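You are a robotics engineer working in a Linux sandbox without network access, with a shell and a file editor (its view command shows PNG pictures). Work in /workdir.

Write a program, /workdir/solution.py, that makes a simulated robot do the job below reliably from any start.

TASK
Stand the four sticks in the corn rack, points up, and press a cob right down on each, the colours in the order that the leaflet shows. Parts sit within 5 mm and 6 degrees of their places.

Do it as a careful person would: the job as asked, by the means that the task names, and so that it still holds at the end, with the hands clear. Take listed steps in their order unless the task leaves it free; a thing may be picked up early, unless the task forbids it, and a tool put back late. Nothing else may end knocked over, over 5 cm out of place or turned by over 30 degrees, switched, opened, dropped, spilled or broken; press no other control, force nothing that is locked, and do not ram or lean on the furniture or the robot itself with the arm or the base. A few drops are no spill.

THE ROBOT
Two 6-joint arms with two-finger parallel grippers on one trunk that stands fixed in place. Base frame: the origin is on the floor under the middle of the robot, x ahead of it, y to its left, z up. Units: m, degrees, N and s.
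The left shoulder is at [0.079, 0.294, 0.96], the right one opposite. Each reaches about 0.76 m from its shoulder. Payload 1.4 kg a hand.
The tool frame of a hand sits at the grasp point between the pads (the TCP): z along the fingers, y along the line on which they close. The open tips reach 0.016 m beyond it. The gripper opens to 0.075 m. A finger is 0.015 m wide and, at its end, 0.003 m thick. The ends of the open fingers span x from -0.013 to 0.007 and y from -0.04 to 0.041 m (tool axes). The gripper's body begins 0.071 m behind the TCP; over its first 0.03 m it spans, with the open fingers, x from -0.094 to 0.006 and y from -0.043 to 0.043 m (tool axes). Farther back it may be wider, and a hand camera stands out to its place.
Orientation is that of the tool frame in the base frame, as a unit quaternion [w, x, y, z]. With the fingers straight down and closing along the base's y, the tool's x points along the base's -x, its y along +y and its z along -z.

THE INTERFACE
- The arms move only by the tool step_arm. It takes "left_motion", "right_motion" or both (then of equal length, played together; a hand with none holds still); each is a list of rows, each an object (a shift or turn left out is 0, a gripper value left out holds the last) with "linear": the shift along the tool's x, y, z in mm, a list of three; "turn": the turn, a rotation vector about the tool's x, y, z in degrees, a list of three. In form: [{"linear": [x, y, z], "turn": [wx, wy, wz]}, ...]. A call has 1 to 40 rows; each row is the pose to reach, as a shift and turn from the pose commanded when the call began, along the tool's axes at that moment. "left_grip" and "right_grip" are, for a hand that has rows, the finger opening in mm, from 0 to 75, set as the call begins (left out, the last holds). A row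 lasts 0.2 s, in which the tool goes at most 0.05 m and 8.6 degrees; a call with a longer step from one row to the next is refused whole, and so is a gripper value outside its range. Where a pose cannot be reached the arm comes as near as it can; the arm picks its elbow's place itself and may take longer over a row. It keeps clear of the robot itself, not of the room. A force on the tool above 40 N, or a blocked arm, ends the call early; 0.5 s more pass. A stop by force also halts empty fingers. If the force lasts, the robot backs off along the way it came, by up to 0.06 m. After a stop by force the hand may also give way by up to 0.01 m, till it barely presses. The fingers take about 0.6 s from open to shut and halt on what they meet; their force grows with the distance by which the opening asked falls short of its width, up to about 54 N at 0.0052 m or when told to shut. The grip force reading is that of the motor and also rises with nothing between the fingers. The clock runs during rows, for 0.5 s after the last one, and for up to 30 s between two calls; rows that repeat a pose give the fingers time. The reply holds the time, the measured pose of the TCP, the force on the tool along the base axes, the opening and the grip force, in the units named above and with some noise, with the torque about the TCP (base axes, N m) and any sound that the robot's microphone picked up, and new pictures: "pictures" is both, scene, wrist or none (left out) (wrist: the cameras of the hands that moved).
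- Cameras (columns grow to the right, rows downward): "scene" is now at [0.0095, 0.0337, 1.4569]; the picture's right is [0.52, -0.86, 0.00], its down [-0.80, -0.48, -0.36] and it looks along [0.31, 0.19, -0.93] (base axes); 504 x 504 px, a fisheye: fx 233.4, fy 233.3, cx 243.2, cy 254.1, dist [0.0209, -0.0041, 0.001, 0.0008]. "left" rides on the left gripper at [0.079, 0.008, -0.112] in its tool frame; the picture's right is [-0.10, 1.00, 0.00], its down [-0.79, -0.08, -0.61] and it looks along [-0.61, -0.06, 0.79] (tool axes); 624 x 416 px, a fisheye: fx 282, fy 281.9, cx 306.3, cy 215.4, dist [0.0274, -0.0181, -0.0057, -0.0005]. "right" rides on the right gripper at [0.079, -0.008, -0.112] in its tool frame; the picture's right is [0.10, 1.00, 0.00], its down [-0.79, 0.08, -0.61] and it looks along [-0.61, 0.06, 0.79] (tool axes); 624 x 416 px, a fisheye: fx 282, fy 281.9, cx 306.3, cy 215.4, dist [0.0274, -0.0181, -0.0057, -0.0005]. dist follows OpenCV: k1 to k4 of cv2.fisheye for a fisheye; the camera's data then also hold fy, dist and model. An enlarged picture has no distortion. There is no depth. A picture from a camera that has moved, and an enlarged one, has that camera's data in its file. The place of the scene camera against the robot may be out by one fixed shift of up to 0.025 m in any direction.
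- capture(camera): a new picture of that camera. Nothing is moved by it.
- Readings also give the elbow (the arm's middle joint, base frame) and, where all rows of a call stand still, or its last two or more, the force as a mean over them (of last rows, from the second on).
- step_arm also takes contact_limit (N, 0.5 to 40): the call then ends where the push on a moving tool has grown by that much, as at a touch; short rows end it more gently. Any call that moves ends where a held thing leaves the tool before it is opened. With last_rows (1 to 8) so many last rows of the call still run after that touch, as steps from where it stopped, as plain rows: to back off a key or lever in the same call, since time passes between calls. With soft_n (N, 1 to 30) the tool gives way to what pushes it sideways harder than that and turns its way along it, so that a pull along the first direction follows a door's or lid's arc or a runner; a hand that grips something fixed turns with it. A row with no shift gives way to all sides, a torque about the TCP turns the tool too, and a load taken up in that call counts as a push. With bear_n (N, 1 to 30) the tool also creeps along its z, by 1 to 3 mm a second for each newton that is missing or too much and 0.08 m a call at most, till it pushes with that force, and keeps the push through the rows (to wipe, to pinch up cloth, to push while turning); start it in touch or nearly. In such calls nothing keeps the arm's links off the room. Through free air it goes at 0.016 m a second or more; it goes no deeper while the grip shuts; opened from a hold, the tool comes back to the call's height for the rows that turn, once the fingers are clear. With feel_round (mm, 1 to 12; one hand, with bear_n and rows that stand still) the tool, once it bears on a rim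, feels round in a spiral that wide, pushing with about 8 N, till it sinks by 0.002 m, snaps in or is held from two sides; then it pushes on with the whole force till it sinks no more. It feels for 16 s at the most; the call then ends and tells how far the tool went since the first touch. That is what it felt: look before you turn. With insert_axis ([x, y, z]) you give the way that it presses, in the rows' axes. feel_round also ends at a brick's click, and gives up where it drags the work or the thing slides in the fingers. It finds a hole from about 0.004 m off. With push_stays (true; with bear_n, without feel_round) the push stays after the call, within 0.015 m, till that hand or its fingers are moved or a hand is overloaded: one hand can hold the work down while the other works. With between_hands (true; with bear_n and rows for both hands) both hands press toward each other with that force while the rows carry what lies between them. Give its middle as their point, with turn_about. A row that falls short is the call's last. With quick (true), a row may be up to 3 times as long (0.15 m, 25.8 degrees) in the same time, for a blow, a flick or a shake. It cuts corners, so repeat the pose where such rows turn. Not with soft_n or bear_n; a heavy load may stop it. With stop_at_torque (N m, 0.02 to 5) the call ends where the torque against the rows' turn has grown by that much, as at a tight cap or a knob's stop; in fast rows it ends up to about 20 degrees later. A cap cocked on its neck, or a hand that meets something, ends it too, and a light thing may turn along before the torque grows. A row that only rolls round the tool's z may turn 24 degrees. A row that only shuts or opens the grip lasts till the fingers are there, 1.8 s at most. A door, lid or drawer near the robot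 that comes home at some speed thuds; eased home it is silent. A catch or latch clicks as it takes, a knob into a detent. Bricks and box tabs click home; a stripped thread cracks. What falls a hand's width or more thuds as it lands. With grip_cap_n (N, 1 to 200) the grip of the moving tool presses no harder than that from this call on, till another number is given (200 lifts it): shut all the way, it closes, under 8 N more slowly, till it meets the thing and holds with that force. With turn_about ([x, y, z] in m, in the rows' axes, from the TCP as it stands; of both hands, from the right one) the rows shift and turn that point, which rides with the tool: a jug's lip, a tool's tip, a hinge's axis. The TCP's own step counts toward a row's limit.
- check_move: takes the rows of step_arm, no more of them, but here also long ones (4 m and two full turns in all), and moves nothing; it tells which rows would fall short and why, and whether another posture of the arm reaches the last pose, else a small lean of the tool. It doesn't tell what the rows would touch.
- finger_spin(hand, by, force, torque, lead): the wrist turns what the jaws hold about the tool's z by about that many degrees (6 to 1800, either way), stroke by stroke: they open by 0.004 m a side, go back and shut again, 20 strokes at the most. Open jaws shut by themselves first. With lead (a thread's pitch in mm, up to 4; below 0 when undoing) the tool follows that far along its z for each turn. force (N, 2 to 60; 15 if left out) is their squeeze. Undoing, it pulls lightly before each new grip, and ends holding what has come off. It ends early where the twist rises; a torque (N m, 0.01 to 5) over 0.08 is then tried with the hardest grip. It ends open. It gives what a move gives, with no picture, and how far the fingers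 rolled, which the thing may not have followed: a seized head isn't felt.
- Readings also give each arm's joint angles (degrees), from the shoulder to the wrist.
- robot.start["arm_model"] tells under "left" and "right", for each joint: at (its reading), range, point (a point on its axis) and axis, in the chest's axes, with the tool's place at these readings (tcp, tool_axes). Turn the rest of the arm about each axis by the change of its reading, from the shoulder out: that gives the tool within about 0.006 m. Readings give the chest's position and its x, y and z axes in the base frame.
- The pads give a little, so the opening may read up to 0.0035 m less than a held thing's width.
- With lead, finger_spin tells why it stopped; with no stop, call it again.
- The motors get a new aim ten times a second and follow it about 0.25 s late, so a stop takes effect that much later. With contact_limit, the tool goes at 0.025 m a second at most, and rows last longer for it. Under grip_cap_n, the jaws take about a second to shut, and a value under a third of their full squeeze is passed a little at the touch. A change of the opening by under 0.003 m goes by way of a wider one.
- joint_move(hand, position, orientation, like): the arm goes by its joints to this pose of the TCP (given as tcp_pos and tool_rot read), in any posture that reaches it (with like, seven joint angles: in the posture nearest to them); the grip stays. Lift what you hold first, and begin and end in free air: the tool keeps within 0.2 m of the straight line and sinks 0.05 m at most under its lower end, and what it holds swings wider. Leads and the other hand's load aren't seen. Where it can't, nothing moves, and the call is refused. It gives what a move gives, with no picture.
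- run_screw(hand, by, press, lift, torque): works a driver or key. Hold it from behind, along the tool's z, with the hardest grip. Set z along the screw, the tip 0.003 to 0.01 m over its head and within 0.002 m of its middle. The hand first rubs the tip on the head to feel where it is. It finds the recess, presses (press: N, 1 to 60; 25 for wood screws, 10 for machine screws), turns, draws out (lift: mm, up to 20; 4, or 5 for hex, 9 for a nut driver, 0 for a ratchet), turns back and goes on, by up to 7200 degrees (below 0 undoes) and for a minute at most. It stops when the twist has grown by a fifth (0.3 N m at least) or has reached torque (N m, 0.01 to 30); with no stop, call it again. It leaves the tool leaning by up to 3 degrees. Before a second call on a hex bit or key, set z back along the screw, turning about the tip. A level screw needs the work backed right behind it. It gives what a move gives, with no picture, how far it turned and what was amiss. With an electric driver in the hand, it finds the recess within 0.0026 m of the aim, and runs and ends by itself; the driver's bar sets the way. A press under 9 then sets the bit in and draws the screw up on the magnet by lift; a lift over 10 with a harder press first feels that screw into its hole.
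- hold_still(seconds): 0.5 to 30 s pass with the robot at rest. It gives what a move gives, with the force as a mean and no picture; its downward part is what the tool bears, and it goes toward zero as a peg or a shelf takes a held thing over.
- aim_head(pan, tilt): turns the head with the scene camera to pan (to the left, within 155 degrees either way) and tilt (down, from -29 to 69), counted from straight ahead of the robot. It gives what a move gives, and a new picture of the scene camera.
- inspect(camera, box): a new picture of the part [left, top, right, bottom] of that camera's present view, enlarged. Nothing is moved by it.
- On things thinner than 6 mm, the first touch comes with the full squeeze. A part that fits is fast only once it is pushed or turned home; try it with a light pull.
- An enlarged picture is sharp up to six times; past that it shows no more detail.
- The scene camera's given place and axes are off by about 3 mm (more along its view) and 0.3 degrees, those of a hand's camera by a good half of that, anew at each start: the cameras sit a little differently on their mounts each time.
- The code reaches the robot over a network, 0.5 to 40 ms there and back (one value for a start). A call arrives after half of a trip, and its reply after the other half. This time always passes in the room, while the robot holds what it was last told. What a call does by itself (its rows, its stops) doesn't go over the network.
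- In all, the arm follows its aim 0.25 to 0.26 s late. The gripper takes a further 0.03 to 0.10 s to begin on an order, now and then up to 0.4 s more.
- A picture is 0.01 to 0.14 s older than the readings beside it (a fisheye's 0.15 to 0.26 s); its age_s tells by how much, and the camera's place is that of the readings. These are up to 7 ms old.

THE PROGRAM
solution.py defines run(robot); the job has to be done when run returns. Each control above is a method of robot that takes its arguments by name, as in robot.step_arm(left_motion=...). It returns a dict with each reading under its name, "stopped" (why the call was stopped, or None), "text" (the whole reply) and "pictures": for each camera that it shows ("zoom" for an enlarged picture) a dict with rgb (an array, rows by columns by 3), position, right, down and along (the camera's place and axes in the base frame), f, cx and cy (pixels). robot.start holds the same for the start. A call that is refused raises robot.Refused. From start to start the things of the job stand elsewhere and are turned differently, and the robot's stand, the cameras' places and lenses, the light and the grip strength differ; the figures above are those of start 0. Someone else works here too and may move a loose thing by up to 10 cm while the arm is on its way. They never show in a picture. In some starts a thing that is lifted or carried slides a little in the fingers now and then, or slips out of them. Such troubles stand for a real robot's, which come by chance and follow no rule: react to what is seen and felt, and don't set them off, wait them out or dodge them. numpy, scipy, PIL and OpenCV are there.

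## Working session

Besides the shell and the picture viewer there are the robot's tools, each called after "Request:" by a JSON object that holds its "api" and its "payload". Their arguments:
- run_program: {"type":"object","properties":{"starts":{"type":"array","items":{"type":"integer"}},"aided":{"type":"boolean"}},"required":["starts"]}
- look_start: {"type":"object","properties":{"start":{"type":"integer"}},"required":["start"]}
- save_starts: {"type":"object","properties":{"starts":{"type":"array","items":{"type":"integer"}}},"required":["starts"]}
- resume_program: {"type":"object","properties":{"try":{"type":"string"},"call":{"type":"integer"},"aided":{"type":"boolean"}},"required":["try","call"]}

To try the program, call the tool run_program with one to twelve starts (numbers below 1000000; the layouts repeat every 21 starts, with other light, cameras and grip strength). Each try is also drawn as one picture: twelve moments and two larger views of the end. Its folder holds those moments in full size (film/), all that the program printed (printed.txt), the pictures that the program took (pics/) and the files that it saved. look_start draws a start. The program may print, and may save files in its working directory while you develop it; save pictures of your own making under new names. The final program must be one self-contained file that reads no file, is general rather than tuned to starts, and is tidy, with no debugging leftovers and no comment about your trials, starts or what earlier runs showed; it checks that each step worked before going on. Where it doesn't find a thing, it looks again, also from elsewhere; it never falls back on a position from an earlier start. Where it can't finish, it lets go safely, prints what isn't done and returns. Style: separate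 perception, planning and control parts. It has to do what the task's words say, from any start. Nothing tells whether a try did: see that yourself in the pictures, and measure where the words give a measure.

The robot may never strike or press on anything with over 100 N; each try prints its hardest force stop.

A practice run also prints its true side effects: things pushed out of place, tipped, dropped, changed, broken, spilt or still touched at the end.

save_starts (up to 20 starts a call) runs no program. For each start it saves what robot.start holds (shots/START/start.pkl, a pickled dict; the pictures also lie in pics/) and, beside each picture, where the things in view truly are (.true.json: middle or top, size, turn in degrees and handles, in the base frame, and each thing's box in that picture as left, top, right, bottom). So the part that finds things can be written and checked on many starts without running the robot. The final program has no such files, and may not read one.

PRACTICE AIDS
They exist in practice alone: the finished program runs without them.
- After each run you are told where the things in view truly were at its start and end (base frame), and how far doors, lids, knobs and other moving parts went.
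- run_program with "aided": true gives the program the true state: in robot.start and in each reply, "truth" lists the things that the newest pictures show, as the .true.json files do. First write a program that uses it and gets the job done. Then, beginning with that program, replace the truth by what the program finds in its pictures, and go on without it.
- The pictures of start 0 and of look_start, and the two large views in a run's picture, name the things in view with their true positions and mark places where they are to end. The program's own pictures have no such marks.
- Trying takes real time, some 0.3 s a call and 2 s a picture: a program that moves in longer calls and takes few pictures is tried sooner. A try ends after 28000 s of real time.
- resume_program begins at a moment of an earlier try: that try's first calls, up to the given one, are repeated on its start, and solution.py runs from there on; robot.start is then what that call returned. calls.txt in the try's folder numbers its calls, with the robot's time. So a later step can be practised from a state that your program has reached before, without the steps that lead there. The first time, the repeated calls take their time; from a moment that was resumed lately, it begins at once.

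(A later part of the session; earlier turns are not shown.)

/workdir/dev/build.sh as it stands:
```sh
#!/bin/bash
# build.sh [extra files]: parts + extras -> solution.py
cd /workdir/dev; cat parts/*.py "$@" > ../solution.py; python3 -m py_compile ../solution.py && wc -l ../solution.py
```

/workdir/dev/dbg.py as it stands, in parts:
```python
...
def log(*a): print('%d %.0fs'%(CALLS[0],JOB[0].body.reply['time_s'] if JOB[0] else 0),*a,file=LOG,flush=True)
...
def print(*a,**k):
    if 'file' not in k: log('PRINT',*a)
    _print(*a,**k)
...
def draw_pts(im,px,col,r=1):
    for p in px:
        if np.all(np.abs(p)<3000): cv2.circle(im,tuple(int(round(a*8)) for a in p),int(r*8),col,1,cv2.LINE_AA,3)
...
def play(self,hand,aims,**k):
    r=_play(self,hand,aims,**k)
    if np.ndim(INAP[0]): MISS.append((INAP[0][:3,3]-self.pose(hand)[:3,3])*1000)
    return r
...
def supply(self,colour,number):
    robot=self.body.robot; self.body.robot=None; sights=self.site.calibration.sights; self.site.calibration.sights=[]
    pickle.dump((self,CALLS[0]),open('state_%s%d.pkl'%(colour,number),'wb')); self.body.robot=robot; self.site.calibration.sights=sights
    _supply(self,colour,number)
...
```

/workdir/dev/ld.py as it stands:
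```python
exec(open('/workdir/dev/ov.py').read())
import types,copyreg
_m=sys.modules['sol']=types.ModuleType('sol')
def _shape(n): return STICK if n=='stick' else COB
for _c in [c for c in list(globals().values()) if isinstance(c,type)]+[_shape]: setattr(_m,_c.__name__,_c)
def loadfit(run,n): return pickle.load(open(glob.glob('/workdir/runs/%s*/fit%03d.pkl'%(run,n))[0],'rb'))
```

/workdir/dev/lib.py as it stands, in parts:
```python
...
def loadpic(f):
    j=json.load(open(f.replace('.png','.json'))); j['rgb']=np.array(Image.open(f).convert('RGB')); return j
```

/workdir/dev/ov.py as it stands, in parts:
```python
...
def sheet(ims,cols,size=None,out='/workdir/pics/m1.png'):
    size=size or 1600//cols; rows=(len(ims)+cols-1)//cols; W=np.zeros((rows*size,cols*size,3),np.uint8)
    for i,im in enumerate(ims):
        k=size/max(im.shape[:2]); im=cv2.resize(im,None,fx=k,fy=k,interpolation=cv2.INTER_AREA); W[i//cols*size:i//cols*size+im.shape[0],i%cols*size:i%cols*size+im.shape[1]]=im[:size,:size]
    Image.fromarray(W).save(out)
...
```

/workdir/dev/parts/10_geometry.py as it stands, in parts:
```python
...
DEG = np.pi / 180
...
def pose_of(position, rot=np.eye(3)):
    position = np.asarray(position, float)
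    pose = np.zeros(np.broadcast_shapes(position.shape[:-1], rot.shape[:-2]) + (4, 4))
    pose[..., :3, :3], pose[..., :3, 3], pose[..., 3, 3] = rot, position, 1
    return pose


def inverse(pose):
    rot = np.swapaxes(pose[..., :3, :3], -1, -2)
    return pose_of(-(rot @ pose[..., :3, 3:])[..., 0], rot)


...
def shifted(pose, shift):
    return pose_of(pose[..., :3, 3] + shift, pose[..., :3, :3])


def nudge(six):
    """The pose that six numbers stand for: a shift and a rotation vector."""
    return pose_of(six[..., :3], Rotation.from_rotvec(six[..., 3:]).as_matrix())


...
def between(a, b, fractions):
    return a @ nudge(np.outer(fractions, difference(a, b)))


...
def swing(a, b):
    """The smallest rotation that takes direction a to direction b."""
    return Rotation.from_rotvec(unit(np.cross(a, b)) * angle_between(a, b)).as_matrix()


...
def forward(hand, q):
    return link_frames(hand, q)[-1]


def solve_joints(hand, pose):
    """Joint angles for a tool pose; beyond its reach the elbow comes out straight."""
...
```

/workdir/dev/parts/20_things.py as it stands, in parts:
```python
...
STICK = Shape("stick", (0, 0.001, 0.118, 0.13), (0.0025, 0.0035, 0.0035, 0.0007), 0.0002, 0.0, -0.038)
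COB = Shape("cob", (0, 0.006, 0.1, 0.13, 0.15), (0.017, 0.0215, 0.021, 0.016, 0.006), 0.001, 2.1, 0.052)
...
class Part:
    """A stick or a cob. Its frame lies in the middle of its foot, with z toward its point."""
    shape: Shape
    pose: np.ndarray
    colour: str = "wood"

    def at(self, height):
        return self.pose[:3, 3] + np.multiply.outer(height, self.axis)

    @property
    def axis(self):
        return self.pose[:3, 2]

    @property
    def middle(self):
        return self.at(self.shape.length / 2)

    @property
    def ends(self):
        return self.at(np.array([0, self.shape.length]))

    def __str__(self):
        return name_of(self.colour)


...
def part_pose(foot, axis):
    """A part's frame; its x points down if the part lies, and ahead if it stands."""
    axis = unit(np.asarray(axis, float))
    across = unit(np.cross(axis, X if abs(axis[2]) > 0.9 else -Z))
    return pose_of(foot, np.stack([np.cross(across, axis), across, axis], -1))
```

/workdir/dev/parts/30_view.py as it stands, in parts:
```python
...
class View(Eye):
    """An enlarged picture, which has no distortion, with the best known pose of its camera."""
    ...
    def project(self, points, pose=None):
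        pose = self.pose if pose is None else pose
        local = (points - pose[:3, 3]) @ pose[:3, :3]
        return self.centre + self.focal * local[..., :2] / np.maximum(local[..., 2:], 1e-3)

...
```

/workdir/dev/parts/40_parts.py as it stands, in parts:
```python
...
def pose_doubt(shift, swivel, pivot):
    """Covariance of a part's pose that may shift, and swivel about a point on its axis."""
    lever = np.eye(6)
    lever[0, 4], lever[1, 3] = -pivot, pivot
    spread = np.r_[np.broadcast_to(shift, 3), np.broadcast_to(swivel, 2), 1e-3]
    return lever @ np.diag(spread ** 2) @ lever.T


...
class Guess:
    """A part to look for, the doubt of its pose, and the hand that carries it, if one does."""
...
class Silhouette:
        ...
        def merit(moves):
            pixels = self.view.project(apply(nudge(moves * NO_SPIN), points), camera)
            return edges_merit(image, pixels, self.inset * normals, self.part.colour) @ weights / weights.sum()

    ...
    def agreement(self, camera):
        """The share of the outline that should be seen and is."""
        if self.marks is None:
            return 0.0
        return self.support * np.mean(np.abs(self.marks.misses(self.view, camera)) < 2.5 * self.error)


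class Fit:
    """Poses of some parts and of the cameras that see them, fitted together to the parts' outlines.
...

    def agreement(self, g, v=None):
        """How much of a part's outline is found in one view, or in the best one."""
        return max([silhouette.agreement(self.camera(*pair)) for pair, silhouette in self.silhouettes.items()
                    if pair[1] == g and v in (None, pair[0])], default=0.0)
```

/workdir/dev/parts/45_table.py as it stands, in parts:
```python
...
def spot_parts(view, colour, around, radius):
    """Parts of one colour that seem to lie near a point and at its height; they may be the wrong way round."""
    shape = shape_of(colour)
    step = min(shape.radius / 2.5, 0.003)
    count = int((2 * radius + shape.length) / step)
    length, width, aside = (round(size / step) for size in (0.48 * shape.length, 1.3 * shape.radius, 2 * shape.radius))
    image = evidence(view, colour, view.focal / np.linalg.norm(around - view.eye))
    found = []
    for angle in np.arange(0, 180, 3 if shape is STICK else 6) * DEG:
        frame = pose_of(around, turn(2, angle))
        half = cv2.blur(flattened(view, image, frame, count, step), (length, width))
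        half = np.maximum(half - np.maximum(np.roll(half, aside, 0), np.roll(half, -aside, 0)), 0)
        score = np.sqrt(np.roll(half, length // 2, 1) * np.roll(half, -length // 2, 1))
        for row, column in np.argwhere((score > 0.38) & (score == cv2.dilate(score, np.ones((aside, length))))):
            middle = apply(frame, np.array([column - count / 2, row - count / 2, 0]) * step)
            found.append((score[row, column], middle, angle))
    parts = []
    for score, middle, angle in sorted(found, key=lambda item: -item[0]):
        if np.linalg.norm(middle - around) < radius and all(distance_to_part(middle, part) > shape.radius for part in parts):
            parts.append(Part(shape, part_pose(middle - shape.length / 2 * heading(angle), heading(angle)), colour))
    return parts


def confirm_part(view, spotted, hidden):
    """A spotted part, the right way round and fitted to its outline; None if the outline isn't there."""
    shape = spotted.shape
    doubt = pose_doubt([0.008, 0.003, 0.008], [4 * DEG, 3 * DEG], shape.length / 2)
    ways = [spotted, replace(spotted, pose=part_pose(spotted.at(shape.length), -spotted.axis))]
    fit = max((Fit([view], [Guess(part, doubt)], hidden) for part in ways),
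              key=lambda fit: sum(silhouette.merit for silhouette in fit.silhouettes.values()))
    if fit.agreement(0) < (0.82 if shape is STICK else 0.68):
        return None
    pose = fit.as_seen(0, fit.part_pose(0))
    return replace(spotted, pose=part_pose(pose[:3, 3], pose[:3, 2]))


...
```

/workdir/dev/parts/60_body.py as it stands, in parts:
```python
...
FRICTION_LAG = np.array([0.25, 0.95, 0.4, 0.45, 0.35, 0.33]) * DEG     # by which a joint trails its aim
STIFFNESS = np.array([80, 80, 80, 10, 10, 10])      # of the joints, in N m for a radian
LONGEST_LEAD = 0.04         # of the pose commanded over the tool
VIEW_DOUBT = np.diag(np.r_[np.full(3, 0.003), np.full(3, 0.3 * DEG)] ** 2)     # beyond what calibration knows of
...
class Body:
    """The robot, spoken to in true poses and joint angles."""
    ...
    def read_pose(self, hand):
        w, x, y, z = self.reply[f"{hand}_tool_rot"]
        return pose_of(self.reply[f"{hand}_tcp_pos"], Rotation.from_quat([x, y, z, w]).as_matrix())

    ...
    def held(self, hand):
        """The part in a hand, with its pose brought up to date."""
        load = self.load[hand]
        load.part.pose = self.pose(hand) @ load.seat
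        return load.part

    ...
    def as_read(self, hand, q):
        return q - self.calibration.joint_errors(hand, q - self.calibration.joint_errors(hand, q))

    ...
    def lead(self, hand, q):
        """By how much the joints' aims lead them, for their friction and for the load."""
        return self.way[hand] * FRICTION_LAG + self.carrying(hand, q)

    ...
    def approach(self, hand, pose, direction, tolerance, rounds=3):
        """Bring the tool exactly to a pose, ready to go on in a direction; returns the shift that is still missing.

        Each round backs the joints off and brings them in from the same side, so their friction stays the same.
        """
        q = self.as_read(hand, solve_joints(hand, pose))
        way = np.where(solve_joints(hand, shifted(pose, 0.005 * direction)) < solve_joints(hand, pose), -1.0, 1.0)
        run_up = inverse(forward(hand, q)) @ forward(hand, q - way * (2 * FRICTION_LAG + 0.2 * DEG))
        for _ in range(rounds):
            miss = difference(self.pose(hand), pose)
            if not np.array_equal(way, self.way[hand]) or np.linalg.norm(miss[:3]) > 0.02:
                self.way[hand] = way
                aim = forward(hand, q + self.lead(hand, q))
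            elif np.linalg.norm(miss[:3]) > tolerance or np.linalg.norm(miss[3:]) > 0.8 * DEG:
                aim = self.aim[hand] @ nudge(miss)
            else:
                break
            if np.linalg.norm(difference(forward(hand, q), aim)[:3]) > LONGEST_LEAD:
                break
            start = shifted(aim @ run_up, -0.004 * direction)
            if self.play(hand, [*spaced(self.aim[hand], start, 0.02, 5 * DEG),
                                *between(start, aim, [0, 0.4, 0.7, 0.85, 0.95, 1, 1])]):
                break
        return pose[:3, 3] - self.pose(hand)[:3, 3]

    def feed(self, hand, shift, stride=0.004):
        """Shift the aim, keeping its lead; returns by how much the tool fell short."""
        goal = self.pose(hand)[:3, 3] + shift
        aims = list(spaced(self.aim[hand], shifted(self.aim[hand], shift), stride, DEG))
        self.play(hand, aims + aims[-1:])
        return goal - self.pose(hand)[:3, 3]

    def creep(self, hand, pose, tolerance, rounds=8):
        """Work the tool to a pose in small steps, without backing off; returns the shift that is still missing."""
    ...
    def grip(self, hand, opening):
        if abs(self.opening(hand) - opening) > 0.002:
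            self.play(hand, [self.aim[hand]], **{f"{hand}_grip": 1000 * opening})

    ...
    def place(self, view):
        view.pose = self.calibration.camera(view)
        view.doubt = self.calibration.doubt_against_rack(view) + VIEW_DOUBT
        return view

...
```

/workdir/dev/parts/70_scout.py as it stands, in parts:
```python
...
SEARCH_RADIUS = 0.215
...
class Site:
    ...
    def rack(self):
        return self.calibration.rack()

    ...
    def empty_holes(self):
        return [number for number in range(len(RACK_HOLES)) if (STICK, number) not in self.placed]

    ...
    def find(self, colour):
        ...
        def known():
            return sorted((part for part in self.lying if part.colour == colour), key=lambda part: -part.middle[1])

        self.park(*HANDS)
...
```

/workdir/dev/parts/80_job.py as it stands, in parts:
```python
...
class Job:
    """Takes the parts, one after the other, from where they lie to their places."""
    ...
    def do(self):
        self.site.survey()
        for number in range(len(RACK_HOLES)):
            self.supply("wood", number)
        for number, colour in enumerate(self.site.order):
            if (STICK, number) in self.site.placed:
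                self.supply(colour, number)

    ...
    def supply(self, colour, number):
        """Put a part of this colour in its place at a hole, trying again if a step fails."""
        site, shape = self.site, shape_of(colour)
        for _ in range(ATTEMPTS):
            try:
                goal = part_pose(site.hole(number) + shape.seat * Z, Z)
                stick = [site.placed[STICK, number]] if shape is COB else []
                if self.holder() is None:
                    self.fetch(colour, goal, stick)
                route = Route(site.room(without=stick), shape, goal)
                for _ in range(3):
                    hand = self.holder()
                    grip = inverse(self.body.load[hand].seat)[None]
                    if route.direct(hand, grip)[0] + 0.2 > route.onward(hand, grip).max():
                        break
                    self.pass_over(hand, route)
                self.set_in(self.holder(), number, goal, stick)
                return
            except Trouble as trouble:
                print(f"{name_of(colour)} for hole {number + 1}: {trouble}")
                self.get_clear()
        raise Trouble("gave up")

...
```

```bash
cd /workdir/dev; python3 - <<'E'
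p='parts/80_job.py'; s=open(p).read()
s=s.replace('''            self.supply("wood", number)
''','''            if (STICK, number) not in self.site.placed:
                self.supply("wood", number)
''').replace('''            if (STICK, number) in self.site.placed:
''','''            if (COB, number) not in self.site.placed:
''')
open(p,'w').write(s)
E
cat > exp1.py <<'E'

def line_up(self,hand,number,stick):
    body=self.body; np.set_printoptions(precision=2)
    pose=shifted(body.pose(hand),0.02*Z); q=body.as_read(hand,solve_joints(hand,pose))
    way=np.array([1,1,1,-1,1,1.]); dq=solve_joints(hand, shifted(pose, -0.005*Z)) - solve_joints(hand, pose); way[1:4]=np.sign(dq[1:4]); log('dq',dq/DEG,'q',q/DEG)
    run_up = inverse(forward(hand, q)) @ forward(hand, q - way * (2 * FRICTION_LAG + 0.2 * DEG))
    body.way[hand]=way; aim=forward(hand,q+body.lead(hand,q)); start=shifted(aim@run_up,0.004*Z); p0=forward(hand,q)
    def pos(): return (body.read_pose(hand)[:3,3]-p0[:3,3])*1000
    def stat(t,P): P=np.array(P); log(t,'mean',P.mean(0),'sd',P.std(0),'|',*P[:,1].round(1))
    for fr in ([0, 0.4, 0.7, 0.85, 0.95, 1, 1],list(np.linspace(0,1,20)),[0,0,1,1],[0,0,1,1,1,1,1,1,1,1]):
        P=[]
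        for k in range(8): body.play(hand,[start]+list(between(start,aim,fr))); P.append(pos())
        stat('rep%d'%len(fr),P)
    for n in (1,5):
        P=[]
        for k in range(8): body.play(hand,[aim]*n); P.append(pos())
        stat('still%d'%n,P)
    for step,n in ((0.0003,1),(0.002,1),(0.002,4)):
        body.play(hand,[start]+list(between(start,aim,[0,0.5,1,1]))); P=[pos()]
        for k in range(12):
            body.play(hand,between(body.aim[hand],shifted(body.aim[hand],-step*Z),np.arange(1,n+1)/n)); P.append(pos())
        stat('down %g %d'%(step,n),np.diff(P,axis=0))
    raise SystemExit
Job.line_up=line_up
E
./build.sh dbg.py exp1.py
```

```text
2252 ../solution.py
```

Request:
{"api": "resume_program", "payload": {"try": "020_start7", "call": 149}}

```text
start 7: the program ran to its end; ended at 490 s after 127 calls; force stops 0; side effects: corn stick1 is still touched; picture: runs/022_start7/film.png
truly, at the start (base frame, m): corn rack middle [0.582, 0.124, 0.762], turned -84.0 degrees; corn stick middle [0.408, -0.084, 0.759], turned -72.0 degrees; corn stick middle [0.419, -0.116, 0.759], turned -72.0 degrees; corn stick middle [0.429, -0.149, 0.759], turned -72.0 degrees; corn stick middle [0.439, -0.181, 0.759], turned -72.0 degrees; yellow corn cob middle [0.396, 0.182, 0.765], turned -89.0 degrees; purple corn cob middle [0.394, 0.336, 0.765], turned -89.0 degrees; white corn cob middle [0.397, 0.105, 0.765], turned -89.0 degrees; red corn cob middle [0.395, 0.259, 0.765], turned -89.0 degrees; cob tray middle [0.395, 0.221, 0.747], turned -89.0 degrees; stick rest middle [0.421, -0.133, 0.748], turned -72.0 degrees
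truly, at the end (base frame, m): corn rack middle [0.582, 0.124, 0.762], turned -84.0 degrees; corn stick middle [0.654, 0.239, 0.773], turned 38.0 degrees; corn stick middle [0.589, 0.157, 0.92], turned -1.0 degrees; corn stick middle [0.429, -0.149, 0.759], turned -72.0 degrees; corn stick middle [0.439, -0.181, 0.759], turned -72.0 degrees; yellow corn cob middle [0.396, 0.182, 0.765], turned -89.0 degrees; purple corn cob middle [0.394, 0.336, 0.765], turned -89.0 degrees; white corn cob middle [0.397, 0.105, 0.765], turned -89.0 degrees; red corn cob middle [0.395, 0.259, 0.765], turned -89.0 degrees; cob tray middle [0.395, 0.221, 0.747], turned -89.0 degrees; stick rest middle [0.421, -0.133, 0.748], turned -72.0 degrees; corn leaflet middle [0.809, -0.171, 0.873], turned -91.0 degrees
```

```bash
cd /workdir/runs/022_start7; cut -c1-150 log.txt | grep -v fit0 | cut -d' ' -f3- | head -40; ls film; head -3 calls.txt; sed -n '147,152p' calls.txt;  sed -n '56,59p;147,152p' ../020_start7/calls.txt
```

```text
supply wood 1
  find wood -> [[412, -112, 755], [423, -144, 755], [433, -177, 755]]
pick right stick .
  approach right [1.8 1.8 3.4] [-1.1  0.5  0.4]
  feed right . -> [ 0.8 -0.  -1.2] F [-0.1 -0.2  0.8]
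  creep right . . -> [ 0.7  0.5 -0.1] F [1.2 0.9 0.6]
  close_on right stick -> 0.0055
pass_over right .
  approach left [  0.4  -0.7 -14.2] [ 0.4  2.  -1.9] [ 1.3 -2.3  1.5]
  feed left . -> [-2.5 -0.6 -1.8] F [-2.1  2.5 -0.1]
  creep left . . -> [-1.4  0.2 -0.4] F [-0.2  1.4  1.1]
  close_on left stick -> 0.0054
set_in left 1 . .
dq [ 0.    0.61  0.5  -1.11  0.    0.  ] q [-14.51  18.1   28.24 -31.88  -3.5    0.9 ]
rep7 mean [ 0.5   0.67 25.2 ] sd [0.54 0.46 0.61] | 0.4 1.0 1.3 0.7 -0.3 0.5 1.0 0.7
rep20 mean [ 0.45  1.12 25.64] sd [0.26 0.27 0.98] | 1.1 1.1 0.9 0.6 1.0 1.4 1.5 1.3
rep4 mean [ 0.12  1.09 29.1 ] sd [0.59 1.08 1.98] | 3.3 1.4 0.0 0.0 0.7 1.8 1.5 0.0
rep10 mean [ 0.6   1.19 29.28] sd [0.91 1.26 1.69] | -0.1 1.5 2.0 3.7 1.4 -0.4 0.0 1.4
still1 mean [ 0.62  1.57 28.98] sd [0.05 0.09 0.16] | 1.4 1.5 1.5 1.6 1.6 1.6 1.6 1.7
still5 mean [ 0.45  2.09 27.66] sd [0.07 0.23 0.5 ] | 1.8 1.8 1.9 2.0 2.2 2.3 2.3 2.4
down 0.0003 1 mean [ 0.01  0.05 -0.28] sd [0.12 0.28 0.41] | -0.4 0.5 0.1 0.1 -0.5 0.0 0.4 0.3 0.0 0.0 0.0 0.1
down 0.002 1 mean [ 0.23  0.01 -1.65] sd [0.46 0.43 0.93] | 0.3 -0.5 0.6 -0.3 -0.5 -0.3 0.7 -0.1 0.1 -0.1 0.6 -0.4
down 0.002 4 mean [ 0.11  0.05 -1.98] sd [0.68 0.36 0.47] | 0.3 -0.3 0.1 0.0 -0.1 0.3 0.1 -0.2 0.6 -0.8 0.1 0.5
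00_267s.png
01_288s.png
02_306s.png
03_324s.png
04_343s.png
05_362s.png
06_386s.png
07_406s.png
08_428s.png
09_452s.png
10_477s.png
11_490s.png
1 2.4 s step_arm
2 5.0 s step_arm
3 6.1 s aim_head
147 265.6 s step_arm
148 266.5 s step_arm
149 268.5 s step_arm
150 274.1 s step_arm
151 278.7 s step_arm
152 278.7 s inspect
56 111.6 s inspect
57 112.7 s inspect
58 112.8 s inspect
59 122.9 s step_arm
147 265.6 s step_arm
148 266.5 s step_arm
149 267.9 s step_arm
150 272.5 s step_arm
151 277.1 s step_arm
152 277.1 s inspect
```

View /workdir/runs/022_start7/film.png

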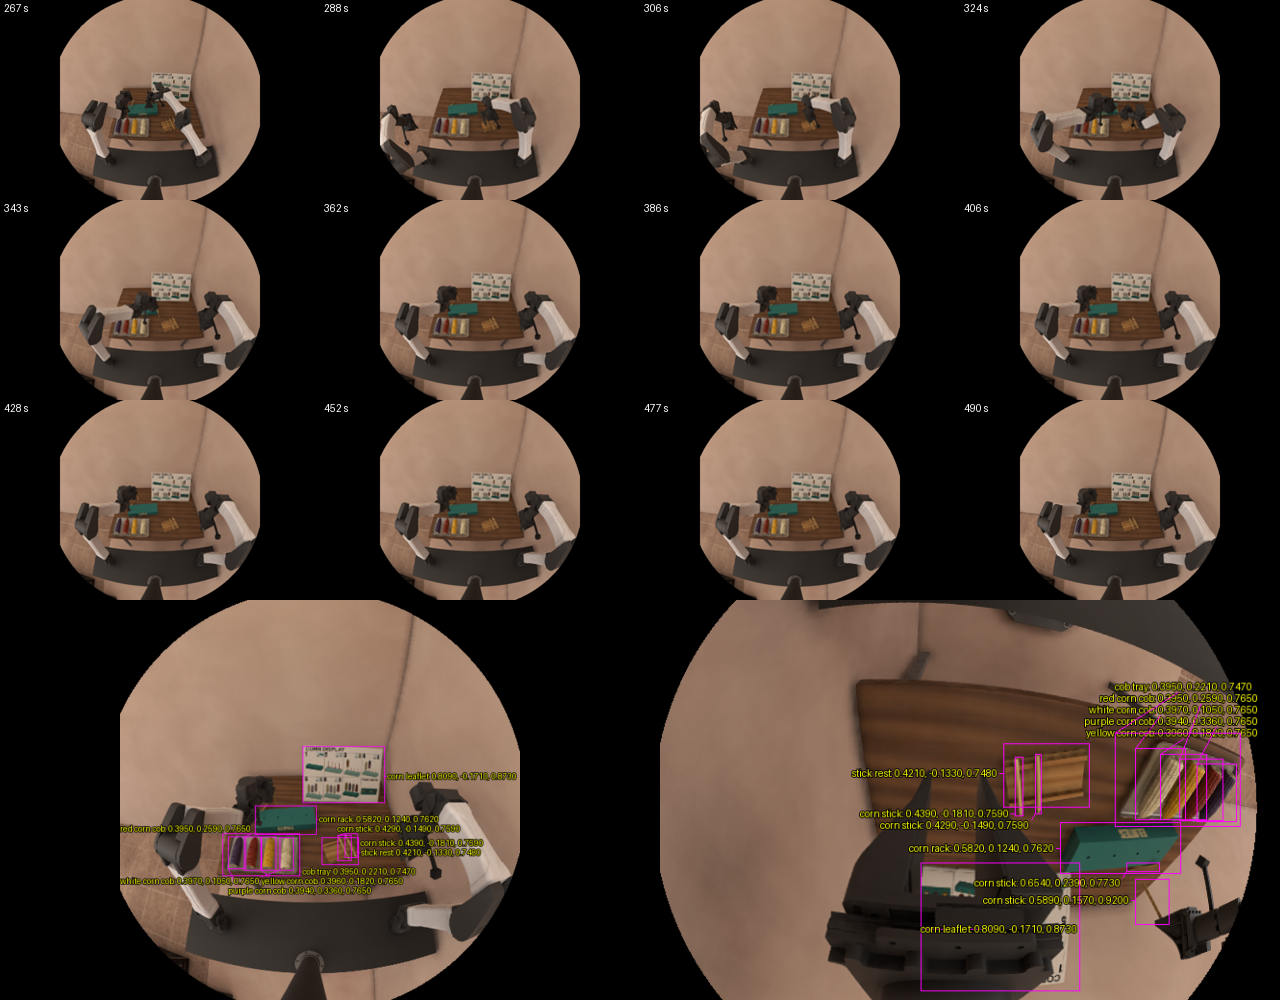

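```bash
cd /workdir/dev; cat > t2.py <<'E'
exec(open('ld.py').read())
job,c=pickle.load(open('/workdir/runs/020_start7/state_wood2.pkl','rb'))
fs=sorted(glob.glob('/workdir/runs/020_start7/pics/*zoom*.png'))[-4:]; print(fs)
P=loadpic(fs[0]); v=View('scene',P,None); job.body.place(v); site=job.site
around=np.array([0.42,-0.14,site.rack[2,3]+0.015]); im=P['rgb'].copy()
src=open('parts/45_table.py').read().replace("            parts.append(Part(shape, part_pose(middle - shape","            print('score',score,middle*1000,angle/DEG);parts.append(Part(shape, part_pose(middle - shape"); exec(src)
for p in spot_parts(v,'wood',around,SEARCH_RADIUS):
    doubt = pose_doubt([0.008, 0.003, 0.008], [4 * DEG, 3 * DEG], 0.065)
    for w in [p, replace(p, pose=part_pose(p.at(0.13), -p.axis))]:
        f=Fit([v],[Guess(w,doubt)],lambda v,p,x:np.zeros(len(x),bool)); print(f.agreement(0),[s.merit for s in f.silhouettes.values()])
    draw_pts(im,v.project(p.ends),(0,255,0),2)
sheet([im,loadpic(fs[1])['rgb']],2)
E
python3 t2.py
```

```text
['/workdir/runs/020_start7/pics/264_zoom.png', '/workdir/runs/020_start7/pics/268_zoom.png', '/workdir/runs/020_start7/pics/271_zoom.png', '/workdir/runs/020_start7/pics/274_zoom.png']
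score 0.73881 [ 420.83 -147.09  754.92] 18.0
score 0.5819164 [ 439.2  -176.45  754.92] 18.0
score 0.4413721 [ 449.49 -103.92  754.92] 108.0
0.9916666666666667 [np.float64(0.725992551268028)]
0.9458333333333333 [np.float64(0.6506473778255231)]
0.9958333333333333 [np.float64(0.6899205813031657)]
0.9541666666666667 [np.float64(0.6134599945327298)]
0.8375 [np.float64(0.45149185048188073)]
0.8625 [np.float64(0.4101221488417405)]
```

View /workdir/pics/m1.png

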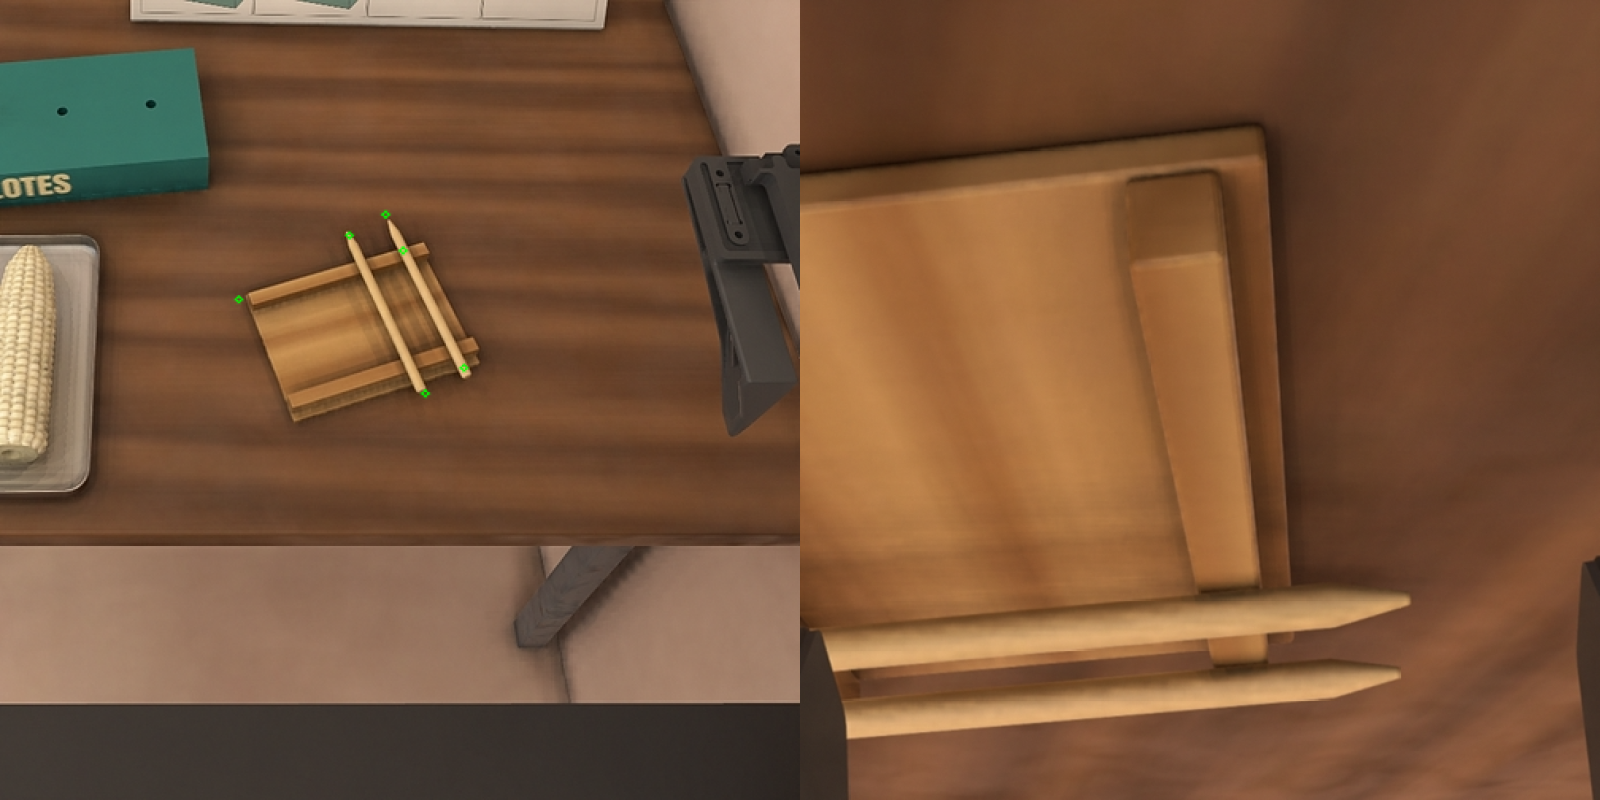

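```bash
cd /workdir/dev; python3 - <<'E'
p='parts/20_things.py'; s=open(p).read()
s=s.replace('''    colour: str = "wood"

''','''    colour: str = "wood"
    merit: float = 1.0      # how clearly it was seen

''')
open(p,'w').write(s)
p='parts/45_table.py'; s=open(p).read()
s=s.replace('''    fit = max((Fit([view], [Guess(part, doubt)], hidden) for part in ways),
              key=lambda fit: sum(silhouette.merit for silhouette in fit.silhouettes.values()))
''','''    fit = max((Fit([view], [Guess(part, doubt)], hidden) for part in ways), key=Fit.merit)
''').replace("pose=part_pose(pose[:3, 3], pose[:3, 2]))","pose=part_pose(pose[:3, 3], pose[:3, 2]), merit=fit.merit())")
open(p,'w').write(s)
p='parts/40_parts.py'; s=open(p).read()
s=s.replace('''    def agreement(self, g, v=None):''','''    def merit(self):
        return sum(silhouette.merit for silhouette in self.silhouettes.values())

    def agreement(self, g, v=None):''')
open(p,'w').write(s)
p='parts/70_scout.py'; s=open(p).read()
s=s.replace('''            return sorted((part for part in self.lying if part.colour == colour), key=lambda part: -part.middle[1])
''','''            best = sorted((part for part in self.lying if part.colour == colour), key=lambda part: -part.merit)
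            best = best[:len(self.empty_holes()) if colour == "wood" else 1]
            return sorted(best, key=lambda part: (part.merit < 0.75 * best[0].merit, -part.middle[1]))
''')
open(p,'w').write(s)
p='parts/60_body.py'; s=open(p).read()
s=s.replace('''        way = np.where(solve_joints(hand, shifted(pose, 0.005 * direction)) < solve_joints(hand, pose), -1.0, 1.0)
''','''        onward = solve_joints(hand, shifted(pose, 0.01 * direction)) - solve_joints(hand, pose)
        way = np.where(onward + 0.1 * DEG * self.way[hand] < 0, -1.0, 1.0)
''').replace("aim = self.aim[hand] @ nudge(miss)","aim = self.aim[hand] @ nudge(miss * (1.0 if np.linalg.norm(miss[:3]) > 0.002 else 0.7))")
s=s.replace("*between(start, aim, [0, 0.4, 0.7, 0.85, 0.95, 1, 1])]):","*between(start, aim, RUN_UP)]):")
s=s.replace("LONGEST_LEAD =","RUN_UP = (0, 0.3, 0.55, 0.7, 0.8, 0.87, 0.92, 0.96, 0.99, 1)      # slowing down, row by row\nLONGEST_LEAD =")
open(p,'w').write(s)
p='parts/80_job.py'; s=open(p).read()
s=s.replace('''        for _ in range(3):
            aim = self.line_up''','''        for _ in range(6):
            aim = self.line_up''')
open(p,'w').write(s)
E
sed -i "s#RESUME='[^']*'#RESUME=None#" dbg.py; ./build.sh dbg.py
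```

```text
2235 ../solution.py
```

Request:
{"api": "run_program", "payload": {"starts": [7], "aided": true}}

```text
start 7: the program ran to its end; ended at 1029 s after 522 calls; force stops 0; side effects: none; picture: runs/023_start7/film.png
truly, at the start (base frame, m): corn rack middle [0.582, 0.124, 0.762], turned -84.0 degrees; corn stick middle [0.408, -0.084, 0.759], turned -72.0 degrees; corn stick middle [0.419, -0.116, 0.759], turned -72.0 degrees; corn stick middle [0.429, -0.149, 0.759], turned -72.0 degrees; corn stick middle [0.439, -0.181, 0.759], turned -72.0 degrees; yellow corn cob middle [0.396, 0.182, 0.765], turned -89.0 degrees; purple corn cob middle [0.394, 0.336, 0.765], turned -89.0 degrees; white corn cob middle [0.397, 0.105, 0.765], turned -89.0 degrees; red corn cob middle [0.395, 0.259, 0.765], turned -89.0 degrees; cob tray middle [0.395, 0.221, 0.747], turned -89.0 degrees; stick rest middle [0.421, -0.133, 0.748], turned -72.0 degrees
truly, at the end (base frame, m): corn rack middle [0.582, 0.124, 0.762], turned -84.0 degrees; corn stick middle [0.573, 0.227, 0.812], turned -31.0 degrees; corn stick middle [0.577, 0.157, 0.812], turned 6.0 degrees; corn stick middle [0.583, 0.091, 0.812], turned -7.0 degrees; corn stick middle [0.594, 0.021, 0.812], turned -22.0 degrees; yellow corn cob middle [0.576, 0.223, 0.912], turned -95.0 degrees; purple corn cob middle [0.574, 0.153, 0.912], turned -78.0 degrees; white corn cob middle [0.579, 0.093, 0.912], turned -80.0 degrees; red corn cob middle [0.597, 0.022, 0.912], turned -79.0 degrees; stick rest middle [0.421, -0.133, 0.748], turned -72.0 degrees; cob tray middle [0.395, 0.221, 0.747], turned -89.0 degrees
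```

```bash
cd /workdir/runs/023_start7; grep -E "enter|PRINT|supply|end, real" log.txt | cut -d' ' -f1- | tr '\n' ';' | cut -c1-900; echo; cut -c1-200 log.txt | awk '/supply yellow/{f=1} /supply white/{f=0} f' | sed 's/ \. \././; s/views.*//'
```

```text
57 92s supply wood 0;116 227s   enter left . -> True;126 238s supply wood 1;200 375s   enter left . -> True;206 385s supply wood 2;261 488s   enter left . -> True;269 499s supply wood 3;327 609s   enter left . -> True;336 620s supply yellow 0;381 722s   enter left . -> True;390 734s supply purple 1;425 822s   enter left . -> True;434 834s supply white 2;470 918s   enter left . -> True;480 931s supply red 3;513 1007s   enter left . -> True;522 1029s end, real 1193s;

336 620s supply yellow 0
339 629s   find yellow -> [[390, 187, 760]]
339 629s pick left yellow cob .
343 640s     fit032 ['l'] yellow cob agree 1.00 moved [-2.5 -1.6  2.3 -0.6 -0.1  0. ] 
343 640s     fit033 ['l'] yellow cob agree 0.90 moved [17.   0.7 -1.5 -0.3 -9.  -0. ] 
347 649s   approach left [-0.3  1.4  2.6] [ 0.5 -0.1  0.4]
348 651s   feed left . -> [-1.6  1.4 -2. ] F [0.  0.3 1.1]
349 652s   creep left. -> [-0.5 -0.2 -0.2] F [ 2.8 -1.7  1. ]
350 653s   close_on left yellow cob -> 0.0434
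354 656s     fit034 ['l'] yellow cob agree 0.99 moved [ 0.8  0.4 -0.8 -0.  -0.3 -0. ] 
354 656s set_in left 0.
360 671s     fit035 ['l', 'r'] stick agree 0.00 0.98 moved [-0.  -0.1  0.2 -0.6 -0.1 -0. ] yellow cob agree 0.99 0.96 moved [-1.4 -0.2  0.   0.   0.7  0. ] 
360 671s   take_aim left 0. -> offset [-2.3 -3.9 15.7] tilt 1.9 doubt 4.64 grip [ 0.1 -0.7 90.2] truth [0.571, 0.225, 0.967] tilt 2
363 683s   approach left [-2.2 -2.2  1. ] [ 1.6 -0.1  0.3] [-0.3 -0.3 -1.2]
368 685s     fit036 ['l', 'r', 's'] stick agree 1.00 0.98 0.91 moved [-0.1  0.4  0.3  0.2 -0.  -0. ] yellow cob agree 0.99 0.96 0.95 moved [ 0.6 -0.2 -0.3 -0.3 -0.1  0. ] 
368 685s   take_aim left 0. -> offset [ 0.5  0.7 13.1] tilt 0.4 doubt 0.57 grip [-0.3 -0.9 90.5] truth [0.571, 0.23, 0.965] tilt 0
371 700s   approach left [-0.3  0.2  2.8] [-0.1 -0.5 -2.6] [0.  0.5 0.4]
376 702s     fit037 ['l', 'r', 's'] stick agree 1.00 0.98 0.82 moved [-0.   0.3  0.1  0.1 -0.1 -0. ] yellow cob agree 0.99 0.96 0.82 moved [-0.9 -0.2  0.2  0.2  0.2 -0.1] 
376 702s   take_aim left 0. -> offset [-0.7  0.5  5.6] tilt 0.7 doubt 0.55 grip [ 0.3 -0.5 90.3] truth [0.57, 0.229, 0.957] tilt 0
380 720s   approach left [-0.3  0.8 -0.3] [-0.5  1.  -0.7] [-0.4 -0.1 -0.8] [-0.3 -0.   0.6]
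381 722s   feed left . -> [-0.1 -0.5  0. ] F [-0.1 -1.1  0. ]
381 722s   enter left . -> True
382 724s   feed left . -> [ 1.2 -0.5 -1.8] F [ 1.5 -0.7  0.9]
383 724s   SOUND: ['heard: snap']
384 729s   push left. -> [558.6 236.5 926.9]
387 731s   creep left. -> [-0.3 -0.6  0.1] F [-3.8  0.8  3.6]
390 734s supply purple 1
393 748s   find purple -> [[388, 341, 761]]
393 748s pick left purple cob .
397 756s     fit038 ['l'] purple cob agree 1.00 moved [-3.6 -2.8 -0.6 -0.6  0.1  0. ] 
397 756s     fit039 ['l'] purple cob agree 0.92 moved [ 19.8   2.8   0.5   0.7 -10.1   0. ] 
401 765s   approach left [-0.7 -0.5  4. ] [ 1.1  0.  -0.8]
402 767s   feed left . -> [-0.4 -0.1  0.2] F [ 0.3 -0.4  1.4]
402 767s   creep left. -> [ 0.6 -0.1 -1.8] F [ 0.3 -0.4  1.4]
403 768s   close_on left purple cob -> 0.0432
407 771s     fit040 ['l'] purple cob agree 1.00 moved [ 1.7  1.  -0.  -0.1 -0.3  0. ] 
407 771s set_in left 1.
413 791s     fit041 ['l', 'r'] stick agree 1.00 0.98 moved [ 0.2  0.2  0.2 -0.1 -0.4  0. ] purple cob agree 0.98 0.98 moved [-1.6 -0.1 -0.4  0.1  0.3 -0. ] 
413 791s   take_aim left 1. -> offset [-0.  -2.8 10.7] tilt 0.8 doubt 0.68 grip [-1.7 -0.9 75. ] truth [0.58, 0.157, 0.962] tilt 1
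416 803s   approach left [-0.8  1.1 -1.6] [ 0.3 -0.2 -1.3] [-0.5  0.6 -1.6]
420 805s     fit042 ['l', 'r'] stick agree 1.00 0.97 moved [ 0.1  0.3  0.1 -0.1 -0.4  0. ] purple cob agree 0.98 0.97 moved [-0.1  0.2 -0.1 -0.  -0.  -0. ] 
420 805s   take_aim left 1. -> offset [ 0.8 -0.3  7.4] tilt 0.3 doubt 0.67 grip [-1.6 -1.1 75.1] truth [0.579, 0.159, 0.959] tilt 1
424 820s   approach left [-0.7 -0.2  0.3] [-0.  -0.9 -0.5] [-0.6 -0.7  0.5] [-0.1 -0.4  2.5]
425 822s   feed left . -> [-0.2  0.5 -2.2] F [ 0.2  0.4 -0.5]
425 822s   enter left . -> True
426 824s   feed left . -> [ 0.7  0.4 -1.6] F [0.7 1.4 0.5]
427 824s   SOUND: ['heard: snap']
428 829s   push left. -> [567.1 162.1 912. ]
431 831s   creep left. -> [ 0.4 -0.6  0.3] F [-3.6  1.3  3.3]
```

View /workdir/runs/023_start7/film.png

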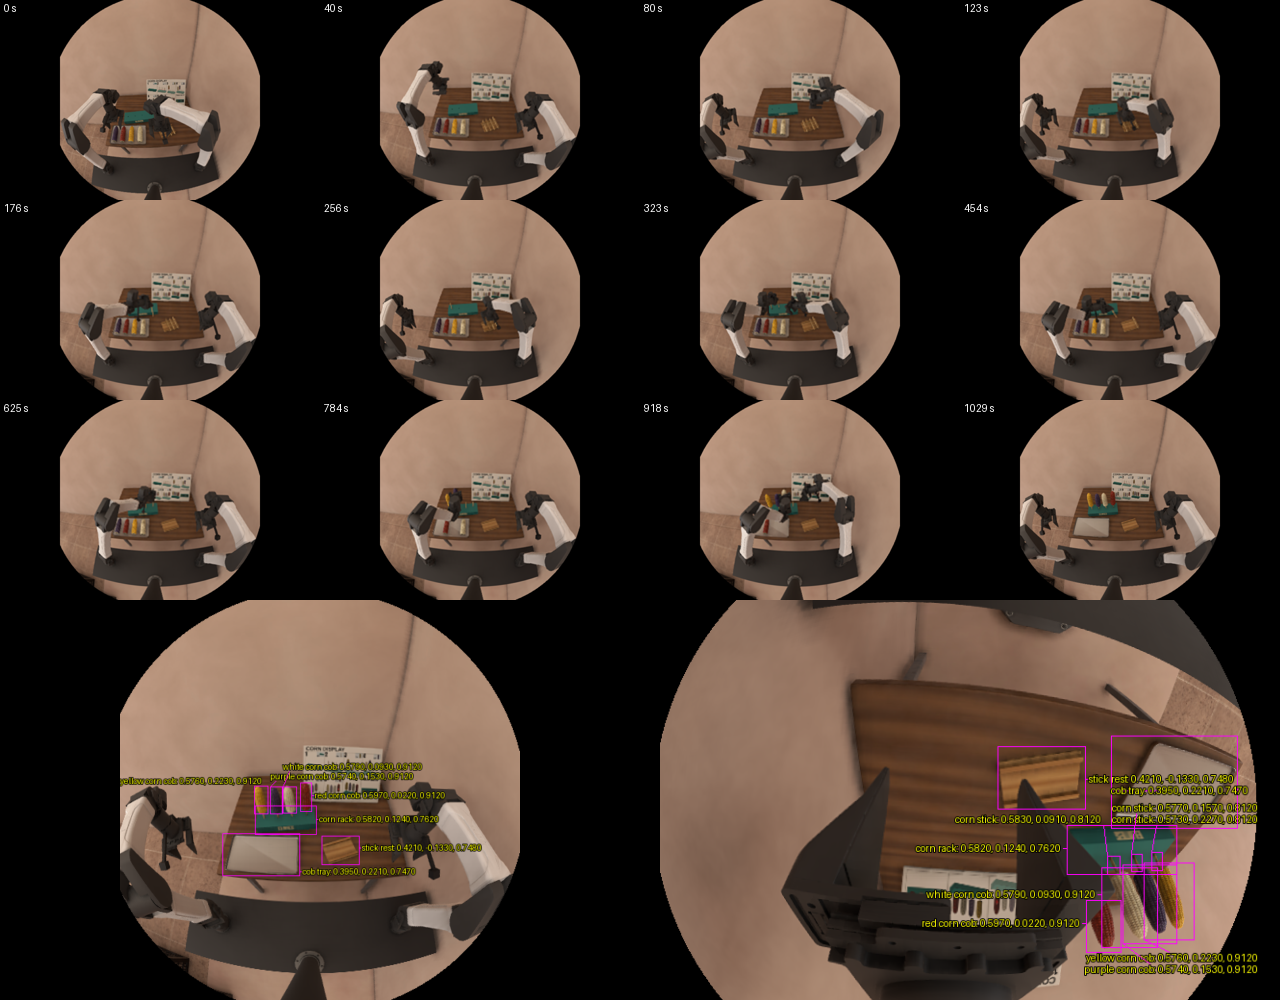

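```bash
cd /workdir/runs/023_start7; grep -E "SOUND" log.txt;  cut -c1-200 log.txt | awk '/supply wood 1/{f=1} /supply wood 2/{f=0} f' | grep -v fit0 | sed 's/ \. \././; s/views.*//' | tail -22; cat /workdir/shots/0/pics/000_scene.true.json | python3 -c "
import json,sys
j=json.load(sys.stdin); print(j.keys()); print(j['things'][0]); print(j['things'][1]); print({k:v for k,v in j.items() if k!='things'})"
```

```text
383 724s   SOUND: ['heard: snap']
427 824s   SOUND: ['heard: snap']
472 921s   SOUND: ['heard: snap']
515 1009s   SOUND: ['heard: snap']
138 271s   feed right . -> [ 1.2  0.1 -1.4] F [-0.4  0.3  1.5]
141 273s   creep right. -> [1.5 0.7 1.9] F [-2.3 -1.2  1. ]
142 274s   close_on right stick -> 0.0056
145 277s pass_over right .
156 298s   approach left [ 0.5  1.7 -1.3] [-0.4 -0.7 -1.2]
157 300s   feed left . -> [-2.3  0.5 -0.9] F [-2.2  1.3 -0.4]
160 302s   creep left. -> [-0.8  0.3 -0.2] F [-2.5  1.9  1.2]
161 303s   close_on left stick -> 0.0053
167 308s set_in left 1.
175 325s   take_aim left 1. -> offset [ 2.2  2.2 18. ] tilt 0.4 doubt 3.42 grip [ -0.6  -0.4 109.3] truth [0.579, 0.157, 0.869] tilt 0
177 332s   approach left [ 0.5 -0.3 -1.8] [-0.2  0.2  0.4]
181 334s   take_aim left 1. -> offset [-1.7 -4.  12. ] tilt 0.2 doubt 0.32 grip [ -0.2  -0.4 109.2] truth [0.576, 0.155, 0.862] tilt 0
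184 345s   approach left [ 0.4  1.6 -1.3] [-0.1 -1.5  1.8] [-0.3 -0.3 -1.2]
188 347s   take_aim left 1. -> offset [0.7 1.4 7.2] tilt 0.1 doubt 0.30 grip [ -0.4  -0.1 109. ] truth [0.578, 0.16, 0.857] tilt 0
191 357s   approach left [-0.1  0.5  0.8] [-0.4  0.5 -0.6] [ 0.1 -0.1 -1.8]
195 359s   take_aim left 1. -> offset [-0.4 -0.3  7.5] tilt 0.1 doubt 0.30 grip [ -0.6  -0.3 109.4] truth [0.577, 0.159, 0.857] tilt 0
199 373s   approach left [-0.4  0.8  0.7] [-0.1  0.7 -0. ] [ 0.5 -0.7  0.4] [-0.6 -0.6  0.5]
200 375s   feed left . -> [ 0.3  0.4 -0.4] F [ 0.6 -0.4  2.1]
200 375s   enter left . -> True
201 377s   feed left . -> [-0.9 -0.5 -0.3] F [-0.5 -0.5  2.8]
203 382s   push left. -> [570.6 164.1 855.8]
203 382s   creep left. -> [-0.1  0.8  0. ] F [1.4 0.1 1.8]
dict_keys(['time_s', 'things'])
{'name': 'corn rack', 'centre': [0.7, 0.052, 0.762], 'size': [0.29, 0.11, 0.045], 'yaw': -90.0, 'tilt': 0, 'foot_top_z': [0.74, 0.785], 'box': [287, 152, 365, 209]}
{'name': 'corn stick', 'centre': [0.555, -0.131, 0.759], 'size': [0.007, 0.007, 0.13], 'yaw': -91.0, 'tilt': 90, 'foot_top_z': [0.756, 0.763]}
{'time_s': 0.0}
```

View /workdir/start0/pics/000_scene.png

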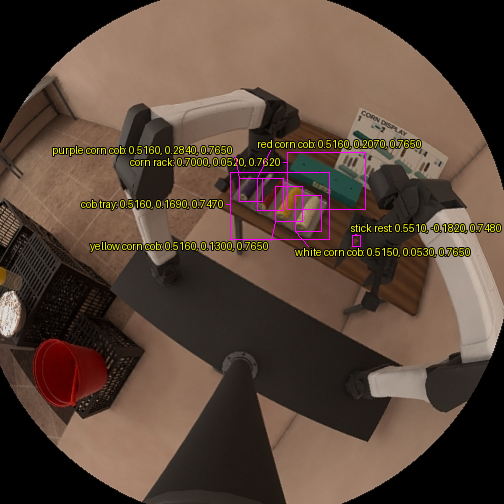

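```bash
cd /workdir/dev; cat > exp1.py <<'E'

_push=Body.push
def push(body,hand,force,point):
    _push(body,hand,force,point); R=body.robot; np.set_printoptions(precision=1)
    def truth():
        R.inspect(camera='scene',box=[200,130,330,260]); t=[t for t in R.truth if t['name'].startswith('yellow')][0]
        return (np.array(t['centre'])-[0.571,0.2284,0.912])*1000,t['tilt']
    log('after push',*truth())
    def centre(aim):
        for k in range(4):
            off,_=truth(); off=off-aim
            if np.abs(off[:2]).max()<0.8: break
            part=body.held(hand); pivot=part.at(-0.075); rot=swing(part.middle-pivot,part.middle-np.r_[off[:2],0]/1000-pivot)
            body.creep(hand,pose_of(pivot,rot)@pose_of(-pivot)@body.pose(hand),0.0005)
        log('centred',*truth())
    def release(slow):
        for w in (np.arange(44,52,1.0) if slow else []): body.play(hand,[body.aim[hand]],**{hand+'_grip':float(w)})
        body.grip(hand,0.064); log('  open',*truth())
        for k in range(2): R.hold_still(seconds=3); log('  wait',*truth())
        body.grip(hand,0.0)
    centre(np.zeros(3)); release(False)
    centre(np.zeros(3)); release(True)
    for f in (18,30):
        centre(np.zeros(3)); _push(body,hand,-f*Z,point); log('pushed',f,*truth())
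    centre(np.zeros(3)); release(False)
    centre(np.array([2.5,0.3,0])); release(False)
    centre(np.array([-0.3,2.5,0])); release(False)
    body.feed(hand,0.02*Z); R.inspect(camera='scene',box=[200,130,330,260]); log([(t['name'],t['centre']) for t in R.truth if 'stick' in t['name'] or 'yellow' in t['name'] or 'rack' in t['name']])
    raise SystemExit
Body.push=push
E
sed -i "s#RESUME=None#RESUME='/workdir/runs/023_start7/state_yellow0.pkl'#" dbg.py; ./build.sh dbg.py exp1.py
```

```text
2265 ../solution.py
```

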